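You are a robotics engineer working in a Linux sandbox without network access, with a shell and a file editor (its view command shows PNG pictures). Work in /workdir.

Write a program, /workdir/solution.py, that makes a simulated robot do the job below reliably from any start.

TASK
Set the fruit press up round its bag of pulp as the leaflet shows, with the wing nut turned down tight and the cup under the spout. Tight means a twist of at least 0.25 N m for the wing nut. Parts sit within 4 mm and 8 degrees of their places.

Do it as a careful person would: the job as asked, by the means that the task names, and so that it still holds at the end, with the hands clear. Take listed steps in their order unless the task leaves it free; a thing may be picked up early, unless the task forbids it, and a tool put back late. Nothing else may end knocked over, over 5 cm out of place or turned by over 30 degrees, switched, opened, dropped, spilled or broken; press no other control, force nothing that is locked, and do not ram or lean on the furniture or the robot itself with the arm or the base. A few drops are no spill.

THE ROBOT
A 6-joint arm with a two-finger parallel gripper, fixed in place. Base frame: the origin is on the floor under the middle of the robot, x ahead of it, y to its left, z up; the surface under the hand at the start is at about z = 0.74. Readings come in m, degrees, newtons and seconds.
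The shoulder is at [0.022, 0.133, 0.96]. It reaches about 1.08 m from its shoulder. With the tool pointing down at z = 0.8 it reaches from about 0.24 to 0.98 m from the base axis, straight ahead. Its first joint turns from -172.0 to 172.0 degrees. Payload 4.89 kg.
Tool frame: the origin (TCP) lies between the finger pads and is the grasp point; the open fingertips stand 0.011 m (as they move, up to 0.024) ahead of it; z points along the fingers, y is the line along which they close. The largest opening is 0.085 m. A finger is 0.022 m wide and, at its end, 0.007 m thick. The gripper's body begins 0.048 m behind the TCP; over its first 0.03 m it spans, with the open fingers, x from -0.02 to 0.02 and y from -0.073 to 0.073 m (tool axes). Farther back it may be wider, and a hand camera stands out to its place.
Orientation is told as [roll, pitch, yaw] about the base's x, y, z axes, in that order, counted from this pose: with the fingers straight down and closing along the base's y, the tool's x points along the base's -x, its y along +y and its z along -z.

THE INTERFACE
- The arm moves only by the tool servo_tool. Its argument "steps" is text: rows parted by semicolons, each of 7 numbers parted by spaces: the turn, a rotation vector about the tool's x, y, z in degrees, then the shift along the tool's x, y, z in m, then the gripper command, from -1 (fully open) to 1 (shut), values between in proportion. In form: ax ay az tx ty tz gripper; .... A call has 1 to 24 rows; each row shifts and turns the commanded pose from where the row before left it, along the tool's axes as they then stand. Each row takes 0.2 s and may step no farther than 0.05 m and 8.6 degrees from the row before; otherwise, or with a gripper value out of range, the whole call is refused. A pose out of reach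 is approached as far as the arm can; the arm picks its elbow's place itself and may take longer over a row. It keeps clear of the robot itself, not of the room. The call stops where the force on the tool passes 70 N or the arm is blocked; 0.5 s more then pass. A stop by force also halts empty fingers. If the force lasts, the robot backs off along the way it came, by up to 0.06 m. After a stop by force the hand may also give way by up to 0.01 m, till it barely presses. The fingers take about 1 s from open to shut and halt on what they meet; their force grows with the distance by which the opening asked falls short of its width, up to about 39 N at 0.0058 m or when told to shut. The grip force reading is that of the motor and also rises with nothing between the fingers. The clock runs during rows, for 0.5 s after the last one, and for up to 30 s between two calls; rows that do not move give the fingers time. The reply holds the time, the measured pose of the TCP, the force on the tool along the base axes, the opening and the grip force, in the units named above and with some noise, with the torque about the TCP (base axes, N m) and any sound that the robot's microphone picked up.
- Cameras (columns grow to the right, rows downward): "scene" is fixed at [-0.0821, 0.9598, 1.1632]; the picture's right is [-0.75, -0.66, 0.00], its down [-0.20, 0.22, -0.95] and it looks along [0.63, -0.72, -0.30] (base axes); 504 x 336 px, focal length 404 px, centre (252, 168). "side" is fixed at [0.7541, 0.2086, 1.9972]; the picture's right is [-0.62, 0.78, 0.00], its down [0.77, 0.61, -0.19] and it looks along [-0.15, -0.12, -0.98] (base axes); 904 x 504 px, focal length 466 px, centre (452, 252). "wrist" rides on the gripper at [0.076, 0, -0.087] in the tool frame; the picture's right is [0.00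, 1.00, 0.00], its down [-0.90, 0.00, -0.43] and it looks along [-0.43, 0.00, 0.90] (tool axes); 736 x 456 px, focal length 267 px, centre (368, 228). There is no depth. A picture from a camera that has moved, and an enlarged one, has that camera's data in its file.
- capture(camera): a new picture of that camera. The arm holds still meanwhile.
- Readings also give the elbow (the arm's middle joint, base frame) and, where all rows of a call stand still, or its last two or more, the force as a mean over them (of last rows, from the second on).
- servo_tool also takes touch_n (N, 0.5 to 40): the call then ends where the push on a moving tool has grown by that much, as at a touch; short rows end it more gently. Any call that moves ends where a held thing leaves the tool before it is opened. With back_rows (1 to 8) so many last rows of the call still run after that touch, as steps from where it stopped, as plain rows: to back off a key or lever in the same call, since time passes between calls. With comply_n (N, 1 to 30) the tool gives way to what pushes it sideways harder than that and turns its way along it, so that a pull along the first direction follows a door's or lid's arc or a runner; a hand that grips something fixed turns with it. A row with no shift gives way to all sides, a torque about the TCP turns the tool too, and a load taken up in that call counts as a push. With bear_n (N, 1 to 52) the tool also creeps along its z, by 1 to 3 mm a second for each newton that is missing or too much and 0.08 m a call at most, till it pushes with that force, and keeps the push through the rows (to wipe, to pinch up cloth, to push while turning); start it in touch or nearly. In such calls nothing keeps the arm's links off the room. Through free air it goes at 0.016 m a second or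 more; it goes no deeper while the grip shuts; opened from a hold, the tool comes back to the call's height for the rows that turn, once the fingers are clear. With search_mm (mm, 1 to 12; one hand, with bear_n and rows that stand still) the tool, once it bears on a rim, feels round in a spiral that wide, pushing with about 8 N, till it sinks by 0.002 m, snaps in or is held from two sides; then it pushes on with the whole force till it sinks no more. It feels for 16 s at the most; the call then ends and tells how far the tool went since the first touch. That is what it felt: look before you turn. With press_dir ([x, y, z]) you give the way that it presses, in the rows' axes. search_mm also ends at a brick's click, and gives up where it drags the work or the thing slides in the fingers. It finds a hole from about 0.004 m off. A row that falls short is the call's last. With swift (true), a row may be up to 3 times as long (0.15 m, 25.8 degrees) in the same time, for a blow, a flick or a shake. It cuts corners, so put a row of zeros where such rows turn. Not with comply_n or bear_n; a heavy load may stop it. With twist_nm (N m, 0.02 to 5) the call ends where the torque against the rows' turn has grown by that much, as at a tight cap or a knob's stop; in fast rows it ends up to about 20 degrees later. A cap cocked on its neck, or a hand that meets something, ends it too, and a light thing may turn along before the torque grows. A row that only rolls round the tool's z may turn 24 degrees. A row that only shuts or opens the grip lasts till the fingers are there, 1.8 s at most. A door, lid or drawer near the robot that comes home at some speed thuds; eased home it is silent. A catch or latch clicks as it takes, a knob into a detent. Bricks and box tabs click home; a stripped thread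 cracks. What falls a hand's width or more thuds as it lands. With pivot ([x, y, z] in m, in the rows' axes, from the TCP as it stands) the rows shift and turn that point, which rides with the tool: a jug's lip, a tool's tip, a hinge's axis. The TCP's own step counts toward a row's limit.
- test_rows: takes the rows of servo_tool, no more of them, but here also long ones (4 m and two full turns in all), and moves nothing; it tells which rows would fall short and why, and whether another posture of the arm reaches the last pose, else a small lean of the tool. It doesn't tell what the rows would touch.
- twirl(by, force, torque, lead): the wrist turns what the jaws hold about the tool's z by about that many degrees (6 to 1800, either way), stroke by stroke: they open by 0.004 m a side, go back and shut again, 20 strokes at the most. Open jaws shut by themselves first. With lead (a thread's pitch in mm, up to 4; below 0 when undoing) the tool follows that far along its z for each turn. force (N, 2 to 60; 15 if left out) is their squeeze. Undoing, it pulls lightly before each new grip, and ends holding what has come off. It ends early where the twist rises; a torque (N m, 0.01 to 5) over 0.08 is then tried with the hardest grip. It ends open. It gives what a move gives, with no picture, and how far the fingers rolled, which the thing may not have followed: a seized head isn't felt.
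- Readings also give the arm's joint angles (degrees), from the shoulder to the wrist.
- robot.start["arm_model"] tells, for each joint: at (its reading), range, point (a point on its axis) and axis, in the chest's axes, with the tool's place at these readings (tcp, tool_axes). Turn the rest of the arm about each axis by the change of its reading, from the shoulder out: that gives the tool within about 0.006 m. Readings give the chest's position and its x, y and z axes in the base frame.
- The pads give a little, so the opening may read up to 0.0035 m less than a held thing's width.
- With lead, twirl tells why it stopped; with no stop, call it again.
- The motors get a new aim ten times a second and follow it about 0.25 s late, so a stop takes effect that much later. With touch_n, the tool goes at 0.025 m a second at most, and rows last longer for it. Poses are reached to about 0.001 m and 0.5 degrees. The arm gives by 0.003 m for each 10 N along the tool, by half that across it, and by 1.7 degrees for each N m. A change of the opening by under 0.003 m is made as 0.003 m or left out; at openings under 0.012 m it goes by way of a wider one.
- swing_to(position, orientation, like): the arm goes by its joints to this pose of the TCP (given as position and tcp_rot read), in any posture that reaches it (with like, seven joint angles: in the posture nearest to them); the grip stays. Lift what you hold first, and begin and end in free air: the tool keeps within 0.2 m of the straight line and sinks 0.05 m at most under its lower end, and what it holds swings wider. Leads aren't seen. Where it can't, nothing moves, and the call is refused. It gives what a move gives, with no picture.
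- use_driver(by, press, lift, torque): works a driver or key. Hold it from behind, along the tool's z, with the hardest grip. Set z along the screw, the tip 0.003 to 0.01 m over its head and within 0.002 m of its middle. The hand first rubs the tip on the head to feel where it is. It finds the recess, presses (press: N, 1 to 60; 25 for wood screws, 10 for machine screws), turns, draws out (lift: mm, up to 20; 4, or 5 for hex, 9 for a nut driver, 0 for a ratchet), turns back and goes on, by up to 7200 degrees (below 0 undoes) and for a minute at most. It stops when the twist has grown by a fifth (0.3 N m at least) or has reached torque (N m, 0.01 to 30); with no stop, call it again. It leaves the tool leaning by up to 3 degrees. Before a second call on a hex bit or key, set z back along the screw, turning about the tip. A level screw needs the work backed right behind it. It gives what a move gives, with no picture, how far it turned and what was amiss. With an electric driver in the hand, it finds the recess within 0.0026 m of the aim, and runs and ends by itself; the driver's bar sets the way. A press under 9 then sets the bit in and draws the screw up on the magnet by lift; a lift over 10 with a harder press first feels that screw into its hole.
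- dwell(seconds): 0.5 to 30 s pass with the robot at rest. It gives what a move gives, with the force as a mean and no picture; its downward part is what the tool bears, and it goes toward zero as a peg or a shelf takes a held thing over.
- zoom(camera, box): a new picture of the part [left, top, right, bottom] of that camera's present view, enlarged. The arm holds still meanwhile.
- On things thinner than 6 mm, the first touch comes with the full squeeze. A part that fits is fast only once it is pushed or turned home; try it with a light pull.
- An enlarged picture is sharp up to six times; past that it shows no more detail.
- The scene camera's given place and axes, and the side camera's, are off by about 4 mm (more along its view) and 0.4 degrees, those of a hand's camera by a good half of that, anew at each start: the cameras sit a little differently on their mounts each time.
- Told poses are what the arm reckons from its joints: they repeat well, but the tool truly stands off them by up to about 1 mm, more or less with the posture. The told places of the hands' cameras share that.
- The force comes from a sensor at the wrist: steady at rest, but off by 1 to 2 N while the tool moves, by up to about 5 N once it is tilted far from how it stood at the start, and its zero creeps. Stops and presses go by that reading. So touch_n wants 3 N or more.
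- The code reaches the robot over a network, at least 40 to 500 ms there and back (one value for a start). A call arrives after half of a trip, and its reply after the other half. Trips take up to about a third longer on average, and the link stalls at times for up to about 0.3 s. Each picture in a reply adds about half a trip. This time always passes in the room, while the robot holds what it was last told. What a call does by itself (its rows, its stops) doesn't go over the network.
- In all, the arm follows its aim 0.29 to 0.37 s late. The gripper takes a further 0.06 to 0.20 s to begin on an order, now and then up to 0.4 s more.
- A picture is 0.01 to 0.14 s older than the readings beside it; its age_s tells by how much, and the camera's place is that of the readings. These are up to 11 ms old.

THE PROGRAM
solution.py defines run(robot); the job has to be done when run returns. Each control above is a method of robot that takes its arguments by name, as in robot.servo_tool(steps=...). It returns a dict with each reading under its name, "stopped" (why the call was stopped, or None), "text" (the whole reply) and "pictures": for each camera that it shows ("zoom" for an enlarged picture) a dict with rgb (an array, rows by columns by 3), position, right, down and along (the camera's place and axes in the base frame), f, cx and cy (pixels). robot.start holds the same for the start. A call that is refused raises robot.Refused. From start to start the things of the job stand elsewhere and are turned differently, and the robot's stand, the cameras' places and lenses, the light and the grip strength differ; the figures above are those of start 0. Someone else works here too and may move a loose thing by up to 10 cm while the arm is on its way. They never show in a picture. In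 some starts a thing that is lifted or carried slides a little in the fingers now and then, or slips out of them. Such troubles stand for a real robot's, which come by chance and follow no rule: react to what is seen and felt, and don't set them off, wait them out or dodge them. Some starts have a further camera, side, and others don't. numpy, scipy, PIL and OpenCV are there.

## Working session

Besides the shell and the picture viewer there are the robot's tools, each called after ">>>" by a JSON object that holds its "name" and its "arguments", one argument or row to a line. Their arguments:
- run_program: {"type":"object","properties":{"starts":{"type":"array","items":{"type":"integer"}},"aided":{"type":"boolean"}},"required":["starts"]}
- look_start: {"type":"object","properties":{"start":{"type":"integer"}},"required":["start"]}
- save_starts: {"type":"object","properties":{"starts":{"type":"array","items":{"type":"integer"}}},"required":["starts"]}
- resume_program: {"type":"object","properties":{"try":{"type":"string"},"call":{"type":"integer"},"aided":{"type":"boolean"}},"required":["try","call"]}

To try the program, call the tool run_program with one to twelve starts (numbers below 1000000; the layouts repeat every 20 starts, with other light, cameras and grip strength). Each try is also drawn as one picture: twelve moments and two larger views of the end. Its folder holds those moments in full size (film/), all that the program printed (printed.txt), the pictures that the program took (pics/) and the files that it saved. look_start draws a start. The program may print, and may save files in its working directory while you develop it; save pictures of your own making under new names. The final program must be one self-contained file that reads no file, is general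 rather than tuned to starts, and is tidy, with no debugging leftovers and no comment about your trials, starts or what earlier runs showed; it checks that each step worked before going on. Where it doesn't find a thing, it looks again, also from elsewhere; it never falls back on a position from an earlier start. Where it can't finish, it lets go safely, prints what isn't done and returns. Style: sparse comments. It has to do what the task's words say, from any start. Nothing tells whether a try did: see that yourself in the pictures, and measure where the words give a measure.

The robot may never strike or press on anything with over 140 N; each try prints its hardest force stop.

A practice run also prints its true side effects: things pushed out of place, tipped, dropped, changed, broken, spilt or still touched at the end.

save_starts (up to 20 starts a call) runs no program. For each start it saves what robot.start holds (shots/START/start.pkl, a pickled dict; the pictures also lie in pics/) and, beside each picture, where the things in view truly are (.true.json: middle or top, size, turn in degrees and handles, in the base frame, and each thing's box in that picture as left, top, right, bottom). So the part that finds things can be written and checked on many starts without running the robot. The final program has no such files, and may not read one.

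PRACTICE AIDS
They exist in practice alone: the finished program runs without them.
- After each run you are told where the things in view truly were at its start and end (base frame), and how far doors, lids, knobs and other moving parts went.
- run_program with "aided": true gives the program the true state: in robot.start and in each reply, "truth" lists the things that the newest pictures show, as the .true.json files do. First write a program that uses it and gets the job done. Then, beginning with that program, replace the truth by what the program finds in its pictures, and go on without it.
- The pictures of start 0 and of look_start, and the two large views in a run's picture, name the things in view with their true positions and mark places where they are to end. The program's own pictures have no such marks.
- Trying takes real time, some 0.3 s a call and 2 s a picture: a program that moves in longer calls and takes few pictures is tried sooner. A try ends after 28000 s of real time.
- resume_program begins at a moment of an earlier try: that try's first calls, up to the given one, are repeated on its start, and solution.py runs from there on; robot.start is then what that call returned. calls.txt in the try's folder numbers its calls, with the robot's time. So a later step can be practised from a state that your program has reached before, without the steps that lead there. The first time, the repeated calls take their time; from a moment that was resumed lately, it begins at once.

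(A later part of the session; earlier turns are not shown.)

>>> {"name": "run_program", "arguments": {
  "starts": [200,201,202,203,204,205,206,207,208,209,210,211],
  "aided": false
}}

```text
start 200: the program ran to its end; ended at 1547 s after 646 calls; force stops 0; side effects: none; picture: runs/024_start200/film.png
truly, at the start (base frame, m): basket half middle [0.672, 0.354, 0.784], turned -5.0 degrees; locking pin middle [0.457, -0.119, 0.769], turned -99.0 degrees; half moon plate middle [0.67, -0.09, 0.753], turned 86.0 degrees; basket half middle [0.45, 0.302, 0.784], turned 93.0 degrees; locking pin middle [0.464, -0.076, 0.769], turned -99.0 degrees; half moon plate middle [0.56, -0.114, 0.753], turned -87.0 degrees; press block middle [0.593, -0.422, 0.75], turned -148.0 degrees; press block middle [0.567, -0.36, 0.75], turned -175.0 degrees; press block middle [0.483, -0.221, 0.75], turned 8.0 degrees; press block middle [0.707, -0.239, 0.75], turned -146.0 degrees; pressure disc middle [0.754, 0.546, 0.749], turned -73.0 degrees; thrust washer middle [0.612, -0.222, 0.744], turned -156.0 degrees; enamel cup middle [0.489, 0.529, 0.761], turned -62.0 degrees; wing nut middle [0.5, 0.631, 0.753], turned -27.0 degrees; pin holder middle [0.46, -0.097, 0.752], turned -99.0 degrees
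truly, at the end (base frame, m): basket half middle [0.669, 0.1, 0.85], turned -90.0 degrees; locking pin middle [0.63, 0.184, 0.886], turned 91.0 degrees; half moon plate middle [0.663, 0.1, 0.873], turned -91.0 degrees; basket half middle [0.592, 0.099, 0.85], turned 90.0 degrees; locking pin middle [0.631, 0.016, 0.886], turned -89.0 degrees; half moon plate middle [0.598, 0.1, 0.873], turned 90.0 degrees; press block middle [0.605, 0.1, 0.916], turned -90.0 degrees; press block middle [0.654, 0.1, 0.916], turned -90.0 degrees; press block middle [0.63, 0.075, 0.896], turned 0.0 degrees; press block middle [0.629, 0.125, 0.896], turned -180.0 degrees; pressure disc middle [0.63, 0.101, 0.935], turned -9.0 degrees; thrust washer middle [0.629, 0.1, 0.948], turned -124.0 degrees; enamel cup middle [0.481, 0.1, 0.771], turned -94.0 degrees; wing nut middle [0.63, 0.1, 0.966], turned -41.0 degrees; pin holder middle [0.46, -0.097, 0.752], turned -99.0 degrees
The press is set up, its wing nut tight and the cup under the spout.

start 201: the program ran to its end; ended at 3734 s after 1324 calls; force stops 0; side effects: none; picture: runs/024_start201/film.png
truly, at the start (base frame, m): basket half middle [0.711, 0.294, 0.784], turned 66.0 degrees; locking pin middle [0.457, -0.206, 0.769], turned -95.0 degrees; half moon plate middle [0.639, -0.204, 0.753], turned -101.0 degrees; basket half middle [0.561, 0.269, 0.784], turned -92.0 degrees; locking pin middle [0.461, -0.163, 0.769], turned -95.0 degrees; half moon plate middle [0.545, -0.18, 0.753], turned -86.0 degrees; press block middle [0.413, -0.395, 0.75], turned -76.0 degrees; press block middle [0.557, -0.335, 0.75], turned -176.0 degrees; press block middle [0.504, -0.409, 0.75], turned 117.0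 degrees; press block middle [0.702, -0.341, 0.75], turned 70.0 degrees; pressure disc middle [0.6, 0.463, 0.749], turned 94.0 degrees; thrust washer middle [0.687, -0.451, 0.744], turned 173.0 degrees; enamel cup middle [0.622, 0.577, 0.761], turned 98.0 degrees; wing nut middle [0.41, 0.316, 0.753], turned 66.0 degrees
truly, at the end (base frame, m): basket half middle [0.592, 0.049, 0.85], turned 90.0 degrees; locking pin middle [0.631, -0.034, 0.886], turned -89.0 degrees; half moon plate middle [0.598, 0.05, 0.873], turned 89.0 degrees; basket half middle [0.669, 0.05, 0.85], turned -90.0 degrees; locking pin middle [0.63, 0.133, 0.886], turned 90.0 degrees; half moon plate middle [0.662, 0.05, 0.873], turned -90.0 degrees; press block middle [0.605, 0.05, 0.916], turned 89.0 degrees; press block middle [0.63, 0.074, 0.896], turned 179.0 degrees; press block middle [0.655, 0.049, 0.916], turned -90.0 degrees; press block middle [0.63, 0.025, 0.896], turned 179.0 degrees; pressure disc middle [0.63, 0.05, 0.935], turned 53.0 degrees; thrust washer middle [0.63, 0.05, 0.948], turned -158.0 degrees; enamel cup middle [0.48, 0.05, 0.771], turned 58.0 degrees; wing nut middle [0.63, 0.05, 0.966], turned -58.0 degrees; pin holder middle [0.459, -0.185, 0.752], turned -95.0 degrees
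The press is set up, its wing nut tight and the cup under the spout.

start 202: the program ran to its end; ended at 1215 s after 415 calls; force stops 0; side effects: none; picture: runs/024_start202/film.png
truly, at the start (base frame, m): basket half middle [0.914, 0.241, 0.784], turned 90.0 degrees; locking pin middle [0.541, -0.182, 0.769], turned -89.0 degrees; half moon plate middle [0.767, -0.121, 0.753], turned -12.0 degrees; basket half middle [0.697, 0.298, 0.784], turned -61.0 degrees; locking pin middle [0.54, -0.138, 0.769], turned -89.0 degrees; half moon plate middle [0.64, -0.142, 0.753], turned -94.0 degrees; press block middle [0.555, -0.269, 0.75], turned -96.0 degrees; press block middle [0.629, -0.336, 0.75], turned -64.0 degrees; press block middle [0.722, -0.361, 0.75], turned -86.0 degrees; press block middle [0.766, -0.217, 0.75], turned 148.0 degrees; pressure disc middle [0.749, 0.513, 0.749], turned 162.0 degrees; thrust washer middle [0.799, -0.434, 0.744], turned 21.0 degrees; enamel cup middle [0.585, 0.511, 0.761], turned -57.0 degrees; wing nut middle [0.555, 0.281, 0.753], turned -111.0 degrees; pin holder middle [0.541, -0.16, 0.752], turned -89.0 degrees
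truly, at the end (base frame, m): basket half middle [0.692, 0.051, 0.85], turned 90.0 degrees; locking pin middle [0.73, -0.032, 0.886], turned -89.0 degrees; half moon plate middle [0.8, 0.23, 0.755], turned 22.0 degrees; basket half middle [0.769, 0.051, 0.85], turned -90.0 degrees; locking pin middle [0.731, 0.135, 0.886], turned 91.0 degrees; half moon plate middle [0.763, 0.051, 0.873], turned -90.0 degrees; press block middle [0.555, -0.269, 0.75], turned -96.0 degrees; press block middle [0.629, -0.336, 0.75], turned -64.0 degrees; press block middle [0.722, -0.361, 0.75], turned -86.0 degrees; press block middle [0.766, -0.217, 0.75], turned 148.0 degrees; pressure disc middle [0.749, 0.513, 0.749], turned 162.0 degrees; thrust washer middle [0.799, -0.434, 0.744], turned 21.0 degrees; enamel cup middle [0.581, 0.05, 0.771], turned -101.0 degrees; wing nut middle [0.555, 0.281, 0.753], turned -111.0 degrees
Stopped: the half moon plate can't be gripped where it lies.
Not done: front plate, left lower block, right lower block, back upper block, front upper block, pressure disc, thrust washer, wing nut.

start 203: the program ran to its end; ended at 1100 s after 486 calls; force stops 0; side effects: none; picture: runs/024_start203/film.png
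truly, at the start (base frame, m): basket half middle [0.85, 0.228, 0.784], turned -52.0 degrees; locking pin middle [0.609, -0.214, 0.769], turned -93.0 degrees; half moon plate middle [0.856, -0.154, 0.753], turned -55.0 degrees; basket half middle [0.7, 0.22, 0.784], turned -91.0 degrees; locking pin middle [0.611, -0.17, 0.769], turned -93.0 degrees; half moon plate middle [0.72, -0.214, 0.753], turned -103.0 degrees; press block middle [0.882, -0.33, 0.75], turned -32.0 degrees; press block middle [0.666, -0.345, 0.75], turned -79.0 degrees; press block middle [0.725, -0.491, 0.75], turned -50.0 degrees; press block middle [0.796, -0.38, 0.75], turned -77.0 degrees; pressure disc middle [0.752, 0.396, 0.749], turned 103.0 degrees; thrust washer middle [0.583, -0.282, 0.744], turned 145.0 degrees; enamel cup middle [0.745, 0.486, 0.761], turned -164.0 degrees; wing nut middle [0.602, 0.364, 0.753], turned 70.0 degrees
truly, at the end (base frame, m): basket half middle [0.741, 0.0, 0.85], turned 90.0 degrees; locking pin middle [0.781, -0.084, 0.886], turned -90.0 degrees; half moon plate middle [0.813, -0.001, 0.873], turned -90.0 degrees; basket half middle [0.82, 0.0, 0.85], turned -90.0 degrees; locking pin middle [0.781, 0.084, 0.886], turned 89.0 degrees; half moon plate middle [0.748, 0.001, 0.873], turned 91.0 degrees; press block middle [0.778, 0.025, 0.896], turned -1.0 degrees; press block middle [0.78, -0.025, 0.896], turned 0.0 degrees; press block middle [0.755, 0.0, 0.916], turned 89.0 degrees; press block middle [0.805, -0.001, 0.916], turned -90.0 degrees; pressure disc middle [0.779, 0.0, 0.935], turned 74.0 degrees; thrust washer middle [0.78, 0.0, 0.948], turned 175.0 degrees; enamel cup middle [0.63, 0.0, 0.771], turned 163.0 degrees; wing nut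 middle [0.78, 0.0, 0.966], turned -58.0 degrees; pin holder middle [0.61, -0.192, 0.752], turned -93.0 degrees
The press is set up, its wing nut tight and the cup under the spout.

start 204: the program ran to its end; ended at 1356 s after 525 calls; force stops 0; side effects: none; picture: runs/024_start204/film.png
truly, at the start (base frame, m): basket half middle [0.832, 0.42, 0.784], turned 158.0 degrees; locking pin middle [0.567, -0.047, 0.769], turned -60.0 degrees; half moon plate middle [0.769, -0.045, 0.753], turned -15.0 degrees; basket half middle [0.664, 0.385, 0.784], turned -102.0 degrees; locking pin middle [0.545, -0.009, 0.769], turned -60.0 degrees; half moon plate middle [0.651, -0.065, 0.753], turned -90.0 degrees; press block middle [0.802, -0.212, 0.75], turned -84.0 degrees; press block middle [0.681, -0.197, 0.75], turned 23.0 degrees; press block middle [0.555, -0.226, 0.75], turned -84.0 degrees; press block middle [0.682, -0.282, 0.75], turned -141.0 degrees; pressure disc middle [0.646, 0.572, 0.749], turned -174.0 degrees; thrust washer middle [0.511, 0.064, 0.744], turned -69.0 degrees; enamel cup middle [0.546, 0.562, 0.761], turned -87.0 degrees; wing nut middle [0.536, 0.353, 0.753], turned -108.0 degrees
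truly, at the end (base frame, m): basket half middle [0.691, 0.151, 0.85], turned 90.0 degrees; locking pin middle [0.729, 0.068, 0.886], turned 90.0 degrees; half moon plate middle [0.762, 0.15, 0.873], turned -90.0 degrees; basket half middle [0.769, 0.15, 0.85], turned -90.0 degrees; locking pin middle [0.731, 0.234, 0.886], turned 89.0 degrees; half moon plate middle [0.698, 0.15, 0.873], turned 91.0 degrees; press block middle [0.73, 0.125, 0.896], turned -1.0 degrees; press block middle [0.73, 0.175, 0.896], turned 0.0 degrees; press block middle [0.754, 0.15, 0.916], turned -90.0 degrees; press block middle [0.705, 0.15, 0.916], turned -91.0 degrees; pressure disc middle [0.73, 0.15, 0.935], turned 157.0 degrees; thrust washer middle [0.729, 0.15, 0.948], turned -59.0 degrees; enamel cup middle [0.581, 0.15, 0.771], turned -112.0 degrees; wing nut middle [0.73, 0.15, 0.966], turned 41.0 degrees; pin holder middle [0.556, -0.029, 0.752], turned -60.0 degrees
The press is set up, its wing nut tight and the cup under the spout.

start 205: the program ran to its end; ended at 1375 s after 536 calls; force stops 0; side effects: none; picture: runs/024_start205/film.png
truly, at the start (base frame, m): basket half middle [0.687, -0.532, 0.784], turned -30.0 degrees; locking pin middle [0.098, -0.528, 0.769], turned -134.0 degrees; half moon plate middle [0.255, -0.691, 0.753], turned 138.0 degrees; basket half middle [0.637, -0.221, 0.784], turned -125.0 degrees; locking pin middle [0.129, -0.496, 0.769], turned -134.0 degrees; half moon plate middle [0.166, -0.593, 0.753], turned -134.0 degrees; press block middle [0.046, -0.603, 0.75], turned 133.0 degrees; press block middle [-0.022, -0.701, 0.75], turned -29.0 degrees; press block middle [0.11, -0.726, 0.75],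 turned -152.0 degrees; press block middle [0.055, -0.836, 0.75], turned -150.0 degrees; pressure disc middle [0.606, -0.086, 0.749], turned -36.0 degrees; thrust washer middle [-0.066, -0.761, 0.744], turned -15.0 degrees; enamel cup middle [0.443, -0.187, 0.761], turned 110.0 degrees; wing nut middle [0.338, -0.27, 0.753], turned -147.0 degrees
truly, at the end (base frame, m): basket half middle [0.402, -0.543, 0.85], turned -135.0 degrees; locking pin middle [0.316, -0.575, 0.886], turned -136.0 degrees; half moon plate middle [0.398, -0.538, 0.873], turned -135.0 degrees; basket half middle [0.348, -0.488, 0.85], turned 45.0 degrees; locking pin middle [0.434, -0.456, 0.886], turned -136.0 degrees; half moon plate middle [0.353, -0.493, 0.873], turned 45.0 degrees; press block middle [0.393, -0.499, 0.896], turned 135.0 degrees; press block middle [0.392, -0.534, 0.916], turned -135.0 degrees; press block middle [0.358, -0.534, 0.896], turned -45.0 degrees; press block middle [0.358, -0.498, 0.916], turned 45.0 degrees; pressure disc middle [0.375, -0.517, 0.935], turned -82.0 degrees; thrust washer middle [0.374, -0.516, 0.948], turned 25.0 degrees; enamel cup middle [0.269, -0.411, 0.771], turned 81.0 degrees; wing nut middle [0.375, -0.516, 0.966], turned 38.0 degrees; pin holder middle [0.113, -0.512, 0.752], turned -134.0 degrees
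The press is set up, its wing nut tight and the cup under the spout.

start 206: the program ran to its end; ended at 1175 s after 495 calls; force stops 0; side effects: none; picture: runs/024_start206/film.png
truly, at the start (base frame, m): basket half middle [0.677, 0.28, 0.784], turned 8.0 degrees; locking pin middle [0.454, -0.157, 0.769], turned -87.0 degrees; half moon plate middle [0.661, -0.2, 0.753], turned -80.0 degrees; basket half middle [0.521, 0.242, 0.784], turned 92.0 degrees; locking pin middle [0.451, -0.113, 0.769], turned -87.0 degrees; half moon plate middle [0.553, -0.173, 0.753], turned -89.0 degrees; press block middle [0.441, -0.257, 0.75], turned -22.0 degrees; press block middle [0.474, -0.389, 0.75], turned 97.0 degrees; press block middle [0.552, -0.336, 0.75], turned -25.0 degrees; press block middle [0.671, -0.398, 0.75], turned 173.0 degrees; pressure disc middle [0.619, 0.442, 0.749], turned -1.0 degrees; thrust washer middle [0.557, -0.417, 0.744], turned -99.0 degrees; enamel cup middle [0.486, 0.504, 0.761], turned -135.0 degrees; wing nut middle [0.434, 0.296, 0.753], turned -80.0 degrees; pin holder middle [0.452, -0.135, 0.752], turned -87.0 degrees
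truly, at the end (base frame, m): basket half middle [0.668, 0.05, 0.85], turned -90.0 degrees; locking pin middle [0.63, -0.034, 0.886], turned -90.0 degrees; half moon plate middle [0.598, 0.051, 0.873], turned 90.0 degrees; basket half middle [0.59, 0.05, 0.85], turned 90.0 degrees; locking pin middle [0.629, 0.133, 0.886], turned 89.0 degrees; half moon plate middle [0.662, 0.05, 0.873], turned -91.0 degrees; press block middle [0.629, 0.075, 0.896], turned -1.0 degrees; press block middle [0.605, 0.05, 0.916], turned -90.0 degrees; press block middle [0.63, 0.025, 0.896], turned 0.0 degrees; press block middle [0.655, 0.05, 0.916], turned -90.0 degrees; pressure disc middle [0.631, 0.05, 0.935], turned -32.0 degrees; thrust washer middle [0.629, 0.05, 0.948], turned -57.0 degrees; enamel cup middle [0.48, 0.05, 0.771], turned -180.0 degrees; wing nut middle [0.63, 0.05, 0.966], turned -7.0 degrees; pin holder middle [0.452, -0.135, 0.752], turned -87.0 degrees
The press is set up, its wing nut tight and the cup under the spout.

start 207: the program ran to its end; ended at 1650 s after 654 calls; force stops 0; side effects: none; picture: runs/024_start207/film.png
truly, at the start (base frame, m): basket half middle [0.733, 0.543, 0.784], turned 89.0 degrees; locking pin middle [0.504, -0.064, 0.769], turned -97.0 degrees; half moon plate middle [0.693, -0.081, 0.753], turned -87.0 degrees; basket half middle [0.606, 0.396, 0.784], turned -87.0 degrees; locking pin middle [0.509, -0.02, 0.769], turned -97.0 degrees; half moon plate middle [0.608, -0.075, 0.753], turned -93.0 degrees; press block middle [0.491, -0.367, 0.75], turned 16.0 degrees; press block middle [0.588, -0.205, 0.75], turned 175.0 degrees; press block middle [0.733, -0.221, 0.75], turned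 -77.0 degrees; press block middle [0.791, -0.041, 0.75], turned 99.0 degrees; pressure disc middle [0.731, 0.332, 0.749], turned 49.0 degrees; thrust washer middle [0.533, -0.15, 0.744], turned 88.0 degrees; enamel cup middle [0.572, 0.577, 0.761], turned -156.0 degrees; wing nut middle [0.488, 0.375, 0.753], turned -80.0 degrees; pin holder middle [0.507, -0.042, 0.752], turned -97.0 degrees
truly, at the end (base frame, m): basket half middle [0.641, 0.149, 0.85], turned 91.0 degrees; locking pin middle [0.681, 0.065, 0.886], turned -91.0 degrees; half moon plate middle [0.713, 0.149, 0.873], turned -90.0 degrees; basket half middle [0.719, 0.15, 0.85], turned -89.0 degrees; locking pin middle [0.68, 0.233, 0.886], turned -90.0 degrees; half moon plate middle [0.648, 0.148, 0.873], turned 95.0 degrees; press block middle [0.655, 0.149, 0.916], turned 90.0 degrees; press block middle [0.681, 0.124, 0.896], turned 180.0 degrees; press block middle [0.705, 0.149, 0.916], turned 90.0 degrees; press block middle [0.68, 0.175, 0.896], turned 0.0 degrees; pressure disc middle [0.679, 0.15, 0.935], turned 33.0 degrees; thrust washer middle [0.68, 0.15, 0.948], turned 120.0 degrees; enamel cup middle [0.531, 0.151, 0.771], turned 172.0 degrees; wing nut middle [0.68, 0.15, 0.966], turned 129.0 degrees; pin holder middle [0.507, -0.042, 0.752], turned -97.0 degrees
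The press is set up, its wing nut tight and the cup under the spout.

start 208: the program ran to its end; ended at 1018 s after 454 calls; force stops 0; side effects: none; picture: runs/024_start208/film.png
truly, at the start (base frame, m): basket half middle [0.82, 0.345, 0.784], turned -95.0 degrees; locking pin middle [0.545, -0.105, 0.769], turned -90.0 degrees; half moon plate middle [0.783, -0.124, 0.753], turned -105.0 degrees; basket half middle [0.694, 0.347, 0.784], turned -111.0 degrees; locking pin middle [0.545, -0.061, 0.769], turned -90.0 degrees; half moon plate middle [0.651, -0.168, 0.753], turned 7.0 degrees; press block middle [0.558, -0.353, 0.75], turned -11.0 degrees; press block middle [0.758, -0.327, 0.75], turned 138.0 degrees; press block middle [0.668, -0.291, 0.75], turned -62.0 degrees; press block middle [0.675, -0.065, 0.75], turned 170.0 degrees; pressure disc middle [0.807, 0.508, 0.749], turned -85.0 degrees; thrust washer middle [0.554, -0.277, 0.744], turned 133.0 degrees; enamel cup middle [0.586, 0.532, 0.761], turned 18.0 degrees; wing nut middle [0.579, 0.338, 0.753], turned 85.0 degrees; pin holder middle [0.545, -0.083, 0.752], turned -90.0 degrees
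truly, at the end (base frame, m): basket half middle [0.692, 0.101, 0.85], turned 90.0 degrees; locking pin middle [0.73, 0.018, 0.886], turned 89.0 degrees; half moon plate middle [0.763, 0.1, 0.873], turned -90.0 degrees; basket half middle [0.769, 0.1, 0.85], turned -90.0 degrees; locking pin middle [0.73, 0.183, 0.886], turned 89.0 degrees; half moon plate middle [0.698, 0.101, 0.873], turned 91.0 degrees; press block middle [0.705, 0.1, 0.916], turned 91.0 degrees; press block middle [0.754, 0.1, 0.916], turned -90.0 degrees; press block middle [0.73, 0.076, 0.896], turned 0.0 degrees; press block middle [0.731, 0.125, 0.896], turned 180.0 degrees; pressure disc middle [0.73, 0.1, 0.935], turned 48.0 degrees; thrust washer middle [0.73, 0.1, 0.948], turned 179.0 degrees; enamel cup middle [0.58, 0.1, 0.771], turned -10.0 degrees; wing nut middle [0.73, 0.1, 0.966], turned -39.0 degrees; pin holder middle [0.545, -0.083, 0.752], turned -90.0 degrees
The press is set up, its wing nut tight and the cup under the spout.

start 209: the program ran to its end; ended at 1639 s after 618 calls; force stops 0; side effects: none; picture: runs/024_start209/film.png
truly, at the start (base frame, m): basket half middle [0.728, 0.338, 0.784], turned 12.0 degrees; locking pin middle [0.296, -0.081, 0.769], turned -79.0 degrees; half moon plate middle [0.558, -0.02, 0.753], turned -6.0 degrees; basket half middle [0.45, 0.41, 0.784], turned 84.0 degrees; locking pin middle [0.287, -0.037, 0.769], turned -79.0 degrees; half moon plate middle [0.393, -0.052, 0.753], turned -76.0 degrees; press block middle [0.492, -0.194, 0.75], turned 74.0 degrees; press block middle [0.597, -0.16, 0.75], turned 94.0 degrees; press block middle [0.381, -0.312, 0.75], turned -16.0 degrees; press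 block middle [0.602, -0.335, 0.75], turned -115.0 degrees; pressure disc middle [0.406, 0.619, 0.749], turned -146.0 degrees; thrust washer middle [0.382, -0.181, 0.744], turned -166.0 degrees; enamel cup middle [0.295, 0.614, 0.761], turned 67.0 degrees; wing nut middle [0.294, 0.478, 0.753], turned -57.0 degrees
truly, at the end (base frame, m): basket half middle [0.442, 0.15, 0.85], turned 90.0 degrees; locking pin middle [0.481, 0.067, 0.886], turned 90.0 degrees; half moon plate middle [0.513, 0.15, 0.873], turned -90.0 degrees; basket half middle [0.52, 0.151, 0.85], turned -90.0 degrees; locking pin middle [0.48, 0.234, 0.886], turned 91.0 degrees; half moon plate middle [0.449, 0.15, 0.873], turned 89.0 degrees; press block middle [0.48, 0.125, 0.896], turned 180.0 degrees; press block middle [0.48, 0.175, 0.896], turned -180.0 degrees; press block middle [0.505, 0.15, 0.916], turned 89.0 degrees; press block middle [0.455, 0.15, 0.916], turned -90.0 degrees; pressure disc middle [0.481, 0.15, 0.935], turned 173.0 degrees; thrust washer middle [0.48, 0.151, 0.948], turned -134.0 degrees; enamel cup middle [0.331, 0.15, 0.771], turned 19.0 degrees; wing nut middle [0.48, 0.15, 0.966], turned 123.0 degrees; pin holder middle [0.291, -0.059, 0.752], turned -79.0 degrees
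The press is set up, its wing nut tight and the cup under the spout.

start 210: the program ran to its end; ended at 1831 s after 687 calls; force stops 0; side effects: none; picture: runs/024_start210/film.png
truly, at the start (base frame, m): basket half middle [0.894, 0.212, 0.784], turned 93.0 degrees; locking pin middle [0.517, -0.147, 0.769], turned -93.0 degrees; half moon plate middle [0.734, -0.15, 0.753], turned -90.0 degrees; basket half middle [0.67, 0.316, 0.784], turned 89.0 degrees; locking pin middle [0.519, -0.103, 0.769], turned -93.0 degrees; half moon plate middle [0.611, -0.137, 0.753], turned -89.0 degrees; press block middle [0.588, -0.434, 0.75], turned 49.0 degrees; press block middle [0.709, -0.297, 0.75], turned -65.0 degrees; press block middle [0.611, -0.317, 0.75], turned 102.0 degrees; press block middle [0.712, -0.422, 0.75], turned 157.0 degrees; pressure disc middle [0.769, 0.433, 0.749], turned 63.0 degrees; thrust washer middle [0.545, -0.284, 0.744], turned -157.0 degrees; enamel cup middle [0.588, 0.558, 0.761], turned 35.0 degrees; wing nut middle [0.506, 0.322, 0.753], turned 180.0 degrees; pin holder middle [0.518, -0.125, 0.752], turned -93.0 degrees
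truly, at the end (base frame, m): basket half middle [0.72, 0.05, 0.85], turned -90.0 degrees; locking pin middle [0.681, -0.033, 0.886], turned -89.0 degrees; half moon plate middle [0.649, 0.05, 0.873], turned 91.0 degrees; basket half middle [0.642, 0.05, 0.85], turned 90.0 degrees; locking pin middle [0.682, 0.134, 0.886], turned 90.0 degrees; half moon plate middle [0.713, 0.051, 0.873], turned -90.0 degrees; press block middle [0.656, 0.05, 0.916], turned 89.0 degrees; press block middle [0.681, 0.075, 0.896], turned -1.0 degrees; press block middle [0.681, 0.024, 0.896], turned 180.0 degrees; press block middle [0.705, 0.049, 0.916], turned -90.0 degrees; pressure disc middle [0.681, 0.049, 0.935], turned 33.0 degrees; thrust washer middle [0.679, 0.05, 0.948], turned -125.0 degrees; enamel cup middle [0.531, 0.05, 0.771], turned 1.0 degrees; wing nut middle [0.68, 0.05, 0.966], turned 122.0 degrees; pin holder middle [0.518, -0.125, 0.752], turned -93.0 degrees
The press is set up, its wing nut tight and the cup under the spout.

start 211: the program ran to its end; ended at 2222 s after 900 calls; force stops 0; side effects: none; picture: runs/024_start211/film.png
truly, at the start (base frame, m): basket half middle [0.874, 0.198, 0.784], turned -78.0 degrees; locking pin middle [0.562, -0.155, 0.769], turned -99.0 degrees; half moon plate middle [0.797, -0.178, 0.753], turned 50.0 degrees; basket half middle [0.743, 0.324, 0.784], turned -98.0 degrees; locking pin middle [0.569, -0.111, 0.769], turned -99.0 degrees; half moon plate middle [0.649, -0.184, 0.753], turned -87.0 degrees; press block middle [0.785, -0.458, 0.75], turned 147.0 degrees; press block middle [0.549, -0.231, 0.75], turned -180.0 degrees; press block middle [0.651, -0.337, 0.75],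 turned 97.0 degrees; press block middle [0.816, -0.314, 0.75], turned -85.0 degrees; pressure disc middle [0.601, 0.576, 0.749], turned 172.0 degrees; thrust washer middle [0.513, -0.037, 0.744], turned 17.0 degrees; enamel cup middle [0.633, 0.377, 0.761], turned 11.0 degrees; wing nut middle [0.543, 0.258, 0.753], turned -97.0 degrees; pin holder middle [0.565, -0.133, 0.752], turned -99.0 degrees
truly, at the end (base frame, m): basket half middle [0.77, 0.05, 0.85], turned -90.0 degrees; locking pin middle [0.73, 0.134, 0.886], turned 88.0 degrees; half moon plate middle [0.762, 0.051, 0.873], turned -91.0 degrees; basket half middle [0.691, 0.051, 0.85], turned 90.0 degrees; locking pin middle [0.73, -0.033, 0.886], turned 89.0 degrees; half moon plate middle [0.699, 0.051, 0.873], turned 90.0 degrees; press block middle [0.706, 0.049, 0.916], turned -90.0 degrees; press block middle [0.73, 0.075, 0.896], turned 179.0 degrees; press block middle [0.73, 0.024, 0.896], turned 179.0 degrees; press block middle [0.754, 0.05, 0.916], turned -90.0 degrees; pressure disc middle [0.73, 0.05, 0.935], turned 126.0 degrees; thrust washer middle [0.729, 0.05, 0.948], turned 23.0 degrees; enamel cup middle [0.581, 0.049, 0.771], turned -17.0 degrees; wing nut middle [0.73, 0.05, 0.966], turned 124.0 degrees; pin holder middle [0.565, -0.133, 0.752], turned -99.0 degrees
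The press is set up, its wing nut tight and the cup under the spout.
```

```bash
cd /workdir && ls runs/024_start202 && tail -75 runs/024_start202/calls.txt | cut -c1-160 | awk '{printf "%s | ", $0} END{print ""}' && ls runs/024_start202/pics | grep png | tail -32 | tr '\n' ' '; cat runs/024_start202/printed.txt; cat runs/024_start202/pics/$(ls runs/024_start202/pics | grep json | tail -1)
```

```text
calls.txt
film
film.png
pics
printed.txt
solution.py
341 895.5 s servo_tool | 342 895.8 s test_rows | 343 901.4 s servo_tool | 344 904.0 s servo_tool | 345 904.1 s zoom | 346 904.5 s test_rows | 347 909.7 s servo_tool | 348 909.8 s zoom | 349 910.1 s test_rows | 350 915.7 s servo_tool | 351 919.3 s servo_tool | 352 919.5 s zoom | 353 940.2 s test_rows | 354 945.6 s servo_tool | 355 945.8 s zoom | 356 946.1 s test_rows | 357 951.7 s servo_tool | 358 953.1 s servo_tool | 359 953.3 s zoom | 360 953.7 s test_rows | 361 959.3 s servo_tool | 362 963.9 s servo_tool | 363 964.0 s zoom | 364 995.9 s servo_tool | 365 997.3 s servo_tool | 366 999.2 s servo_tool | 367 999.5 s test_rows | 368 1005.0 s servo_tool | 369 1007.8 s servo_tool | 370 1008.0 s zoom | 371 1008.4 s test_rows | 372 1013.5 s servo_tool | 373 1013.8 s zoom | 374 1014.1 s test_rows | 375 1019.9 s servo_tool | 376 1023.4 s servo_tool | 377 1023.6 s zoom | 378 1048.4 s test_rows | 379 1053.8 s servo_tool | 380 1054.0 s zoom | 381 1054.3 s test_rows | 382 1059.9 s servo_tool | 383 1061.3 s servo_tool | 384 1061.5 s zoom | 385 1061.9 s test_rows | 386 1067.5 s servo_tool | 387 1072.0 s servo_tool | 388 1072.2 s zoom | 389 1104.1 s servo_tool | 390 1105.5 s servo_tool | 391 1107.3 s servo_tool | 392 1107.5 s test_rows | 393 1113.1 s servo_tool | 394 1115.8 s servo_tool | 395 1115.9 s zoom | 396 1116.3 s test_rows | 397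 1121.5 s servo_tool | 398 1121.7 s zoom | 399 1122.0 s test_rows | 400 1127.6 s servo_tool | 401 1131.1 s servo_tool | 402 1131.3 s zoom | 403 1153.8 s test_rows | 404 1159.2 s servo_tool | 405 1159.4 s zoom | 406 1159.8 s test_rows | 407 1165.3 s servo_tool | 408 1166.7 s servo_tool | 409 1166.9 s zoom | 410 1167.3 s test_rows | 411 1172.8 s servo_tool | 412 1177.4 s servo_tool | 413 1177.6 s zoom | 414 1209.4 s servo_tool | 415 1214.7 s servo_tool | 
324_zoom.png 328_zoom.png 333_zoom.png 337_zoom.png 341_zoom.png 346_zoom.png 349_zoom.png 355_zoom.png 365_zoom.png 368_zoom.png 373_zoom.png 377_zoom.png 381_zoom.png 386_zoom.png 394_zoom.png 397_zoom.png 401_zoom.png 404_zoom.png 409_zoom.png 413_zoom.png 421_zoom.png 424_zoom.png 428_zoom.png 431_zoom.png 436_zoom.png 440_zoom.png 448_zoom.png 451_zoom.png 455_zoom.png 458_zoom.png 462_zoom.png 467_zoom.png Stopped: the half moon plate can't be gripped where it lies.
Not done: front plate, left lower block, right lower block, back upper block, front upper block, pressure disc, thrust washer, wing nut.
{"position": [0.8569, 0.3273, 0.9964], "right": [0.8672, -0.4981, 0.0045], "down": [-0.3717, -0.6412, 0.6714], "along": [-0.3315, -0.5839, -0.7411], "f": 453.6, "cx": 395.2, "cy": 387.9, "age_s": 0.017}
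```

View /workdir/runs/024_start202/film.png

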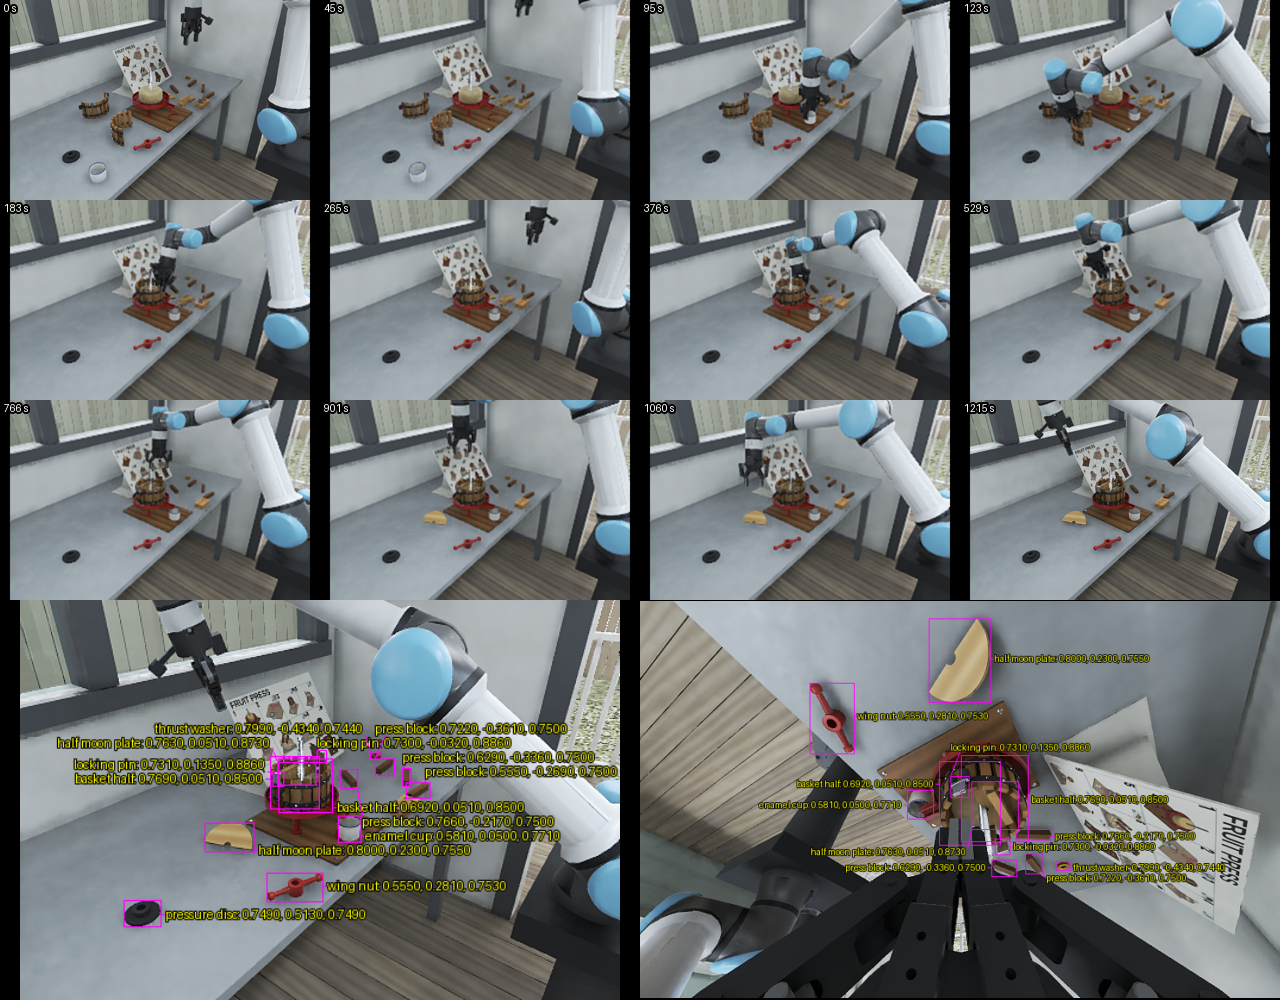

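```bash
cd /workdir && export OMP_NUM_THREADS=1 && cat tools/planmock.py | head -50; cat tools/mock.py | head -40
```

```text
# planmock.py kind:rest:n[:where] : planning only, with true places; a part of that kind lies in that rest at random spots
exec(open('/workdir/tools/dev.py').read()); exec(open('/workdir/tools/mock.py').read()); exec(compile(open('/workdir/tools/x_trace.py').read(),'x_trace','exec'))
Mock.shot_=Mock.shot; Mock.shot=lambda s,box=None: dict(rgb=np.zeros((456,736,3),np.uint8),position=(s.tool@s.lens)[:3,3],right=(s.tool@s.lens)[:3,0],down=(s.tool@s.lens)[:3,1],along=(s.tool@s.lens)[:3,2],f=266.6,cx=368,cy=228)
class Seer(Job):
    def sync(s):
        s.things=[]
        for t in s.m.things: u=Thing(t.kind,t.pose.copy()); u.step=t.step; u.true=t; s.things.append(u)
        s.press=s.things[0]
    def recheck(s,t): return True
    def sight(s,step): s.held.pose=s.m.held.pose; s.grip=inv(s.arm.tool)@s.held.pose if gap(s.grip,inv(s.arm.tool)@s.held.pose)[1]<5 else s.grip; return s.press.pose@step.target
    def look_round(s,p,*a): s.go_see(np.r_[p[:2],TABLE],.3,s.back,12); s.sync()
    def check_press(s): pass
    def inspect(s,things):
        for t in things: t.true.step=t.step
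    def screw_down(s,*a): return True
def trial(k,kind,r,seed,where,verbose=False):
    rng=np.random.default_rng(seed); LOG.clear(); t0=time.time(); m=Mock(k); rec=Rec(m); job=Seer(rec); job.m=m; traced(job,rec)
    pts=apply(inv(m.P),np.vstack([apply(t.pose,t.kind.mesh.points) for t in m.things]))
    for way in (-EX,EY,-EY): n=m.P[:3,:3]@way; job.bounds.append((n,n@m.P[:3,3]+max((pts@way).max()+.1,.4)))
    last=max(i for i,s in enumerate(STEPS) if s.kind is kind)
    for st in STEPS[:last]:
        t=next(t for t in m.things if t.kind is st.kind and not t.step); t.pose=m.P@st.target; t.step=st
    t=next(t for t in m.things if t.kind is kind and not t.step); job.sync(); room=Room([u for u in m.things if u is not t],[])
    for reach in np.linspace(.05,.3,900):
        T=spot(*((t.middle+(m.P[:3,3]-t.middle)*rng.random())[:2]+rng.uniform(-reach,reach,2)),.74,rng.uniform(0,360))@kind.rests[r][0]
        ob=job.over_board(apply(T,kind.cloud))
        if ob.all(): T=raised(T,.0096)
        elif ob.any(): continue
        if room.load(apply(raised(T,.0),kind.cloud[apply(T,kind.cloud)[:,2]>.7545 if ob.all() else slice(None)]) if not ob.all() else apply(raised(T,.006),kind.cloud))>.004 and apply(inv(m.P)@T,kind.cloud)[:,0].max()<.235 and norm(apply(inv(m.P)@T,kind.mesh.middle)[:2])>.06 and (where!='t' or not ob.any()): break
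    t.pose=T; job.sync(); at=mm(apply(inv(m.P),t.middle),0); err=''
    try:
        for n in range(6):
            if STEPS[last] in job.undone(): job.advance(STEPS[last])
    except Trouble as e: err=str(e)
    ok=STEPS[last] not in job.undone()
    plans=[l.split('plan ')[1].replace('.0','').replace(', ',',') if 'plan' in l else '!'+l.split('Trouble')[1][:40] for l in LOG if ('plan' in l and 'none' not in l) or '!' in l]
    return ok,f'{k}/{seed} {at} yaw{bearing((inv(m.P)@T)[:3,1]):.0f} {time.time()-t0:.0f}s '+' | '.join(plans)[:330],job,m
if __name__=='__main__':
  for a in sys.argv[1:]:
    name,r,n,*w=a.split(':'); kind=next(v for nm,v in BY.items() if name in nm and v not in(HOLDER,PRESS)); w=w[0] if w else ''
    res=[trial((7*i+3)%20,kind,int(r),i,w)[:2] for i in range(int(n))]
    print('#',kind.name,r,sum(o for o,_ in res),'/',n); 
    for i,(o,l) in enumerate(res):
        if not o or i==0 or '!' in l: print('  ',o,l,flush=True)
# kinematic stand-in for the robot with a flat renderer: catches plain mistakes and tests planning offline
COL=dict(red=(150,35,35),brown=(125,87,62),slat=(160,115,76),pale=(190,149,98),brass=(170,135,45),pulp=(195,175,125),black=(45,45,45),blue=(110,115,150),white=(190,190,190),steel=(215,215,220),paper=(190,190,188),print=(110,70,50))
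class Mock:
    class Refused(Exception): pass
    def __init__(s,k):
        lay=pickle.load(open('/workdir/tools/layouts.pkl','rb'))[k%20]; st=pickle.load(open(f'/workdir/shots/{k}/start.pkl','rb'))
        by={x.name:x for x in KINDS.values()}; s.P=lay['press']
        s.things=[Thing(PRESS,s.P),Thing(LEAFLET,s.P@spot(-.23,.36,0,-10))]+[Thing(by[n],T) for n,T in lay['parts']]
        s.start=st; s.arm=Arm(s); s.tool=s.arm.forward(s.arm.joints)[0]; s.q=s.arm.joints; s.w=.0853; s.held=None; s.t=0; s.calls=0; s.pics=0; s.hook=None; s.worst=(1,'')
        s.lens=pose((0.076,0,-0.087),(turn(EY,-25.5)@turn(EZ,90))[:3,:3]); s.nut=0
        s.start={**st,**s.reply(None),'pictures':{'wrist':s.shot()}}
    def reply(s,stop):
        j=np.zeros(7); j[s.arm.used]=s.q
        return {'position':s.tool[:3,3].copy(),'tcp_rot':Rotation.from_matrix((s.tool@DOWN)[:3,:3]).as_euler('xyz',degrees=True),'width':s.w,'force':[0,0,0],'moment':[0,0,max(0,getattr(s,'crank',0)-60)*.02],'joint angles':j,'stopped':stop,'clock':s.t,'grip_force':0,'text':''}
    def shot(s,box=(0,0,736,456)):
        s.pics+=1; C=s.tool@s.lens; z=min(736/(box[2]-box[0]),456/(box[3]-box[1])); W,H=int((box[2]-box[0])*z),int((box[3]-box[1])*z); f=266.6*z; c=(np.array([368,228])-box[:2])*z
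        im=np.full((H,W,3),150,np.float32); zb=np.zeros((H,W),np.float32)
        for m,T in [t.body for t in s.things]+[(hand_mesh(s.w),s.tool)]:
            Q=apply(inv(C)@T,m.points)[m.faces]; ok=(np.linalg.det(Q)<-1e-13)&(Q[:,:,2].min(1)>.005); Q=Q[ok]
            px=f*Q[:,:,:2]/Q[:,:,2:]+c-.5; lo=np.clip(np.ceil(px.min(1)),0,[W,H]).astype(int); hi=np.clip(np.floor(px.max(1))+1,0,[W,H]).astype(int)
            sh=0.72+0.28*(m.normals[ok]@T[:3,:3].T)@unit(np.array([.3,.4,1])); M=np.linalg.inv(Q); mat=m.material[ok]
            for i in np.flatnonzero((hi>lo).all(1)):
                x=((np.arange(lo[i,0],hi[i,0])+.5-c[0])/f)[None,:,None]; y=((np.arange(lo[i,1],hi[i,1])+.5-c[1])/f)[:,None,None]
                b=x*M[i,0]+y*M[i,1]+M[i,2]; d=b.sum(2); sl=np.s_[lo[i,1]:hi[i,1],lo[i,0]:hi[i,0]]; k=(b.min(2)>=0)&(d>zb[sl])
                zb[sl][k]=d[k]; im[sl][k]=np.array(COL[mat[i]])*sh[i]
        return dict(rgb=im.astype(np.uint8),position=C[:3,3],right=C[:3,0],down=C[:3,1],along=C[:3,2],f=f,cx=c[0],cy=c[1])
    def capture(s,camera): return {'pictures':{'wrist':s.shot()},'stopped':None}
    def zoom(s,camera,box): return {'pictures':{'zoom':s.shot(np.array(box))},'stopped':None}
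    def test_rows(s,steps): return {'would fall short':'none','stopped':None}
    def floor(s,t,T):
        z=apply(T,t.kind.mesh.points)[:,2].min()-.74
        for st in globals().get('STEPS',[]):
            G=s.P@st.target
            if st.kind is t.kind and norm((apply(T,t.kind.mesh.middle)-apply(G,t.kind.mesh.middle))[:2])<.005:
                return apply(T,t.kind.mesh.middle)[2]-apply(G,t.kind.mesh.middle)[2]-(max(0,.0134-s.nut/360*.004) if t.kind is NUT else 0)
        return z
    def servo_tool(s,steps,touch_n=None,twist_nm=None,**kw):
        s.calls+=1; R=np.array([[float(x) for x in r.split()] for r in steps.split(';')]); s.t+=.5
        if len(R)>24 or norm(R[:,3:6]).max()>.05 or any(norm(r[:3])>(24 if norm(r[:2])<1e-3 else 8.6) for r in R): raise s.Refused(str(R))
        for r in R:
```

```bash
cd /workdir && python3 - <<'E'
from PIL import Image, ImageDraw
import glob,os
fs=sorted(glob.glob('runs/024_start202/pics/*.png'),key=lambda f:int(os.path.basename(f).split('_')[0]))[-52:-22]
w,h=368,228
m=Image.new('RGB',(5*w,6*h))
for k,f in enumerate(fs):
    i=Image.open(f).convert('RGB').resize((w,h)); ImageDraw.Draw(i).text((3,3),os.path.basename(f),fill=(255,0,255)); m.paste(i,((k%5)*w,(k//5)*h))
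m.save('v/m.jpg',quality=85)
E
```

```text
(no output)
```

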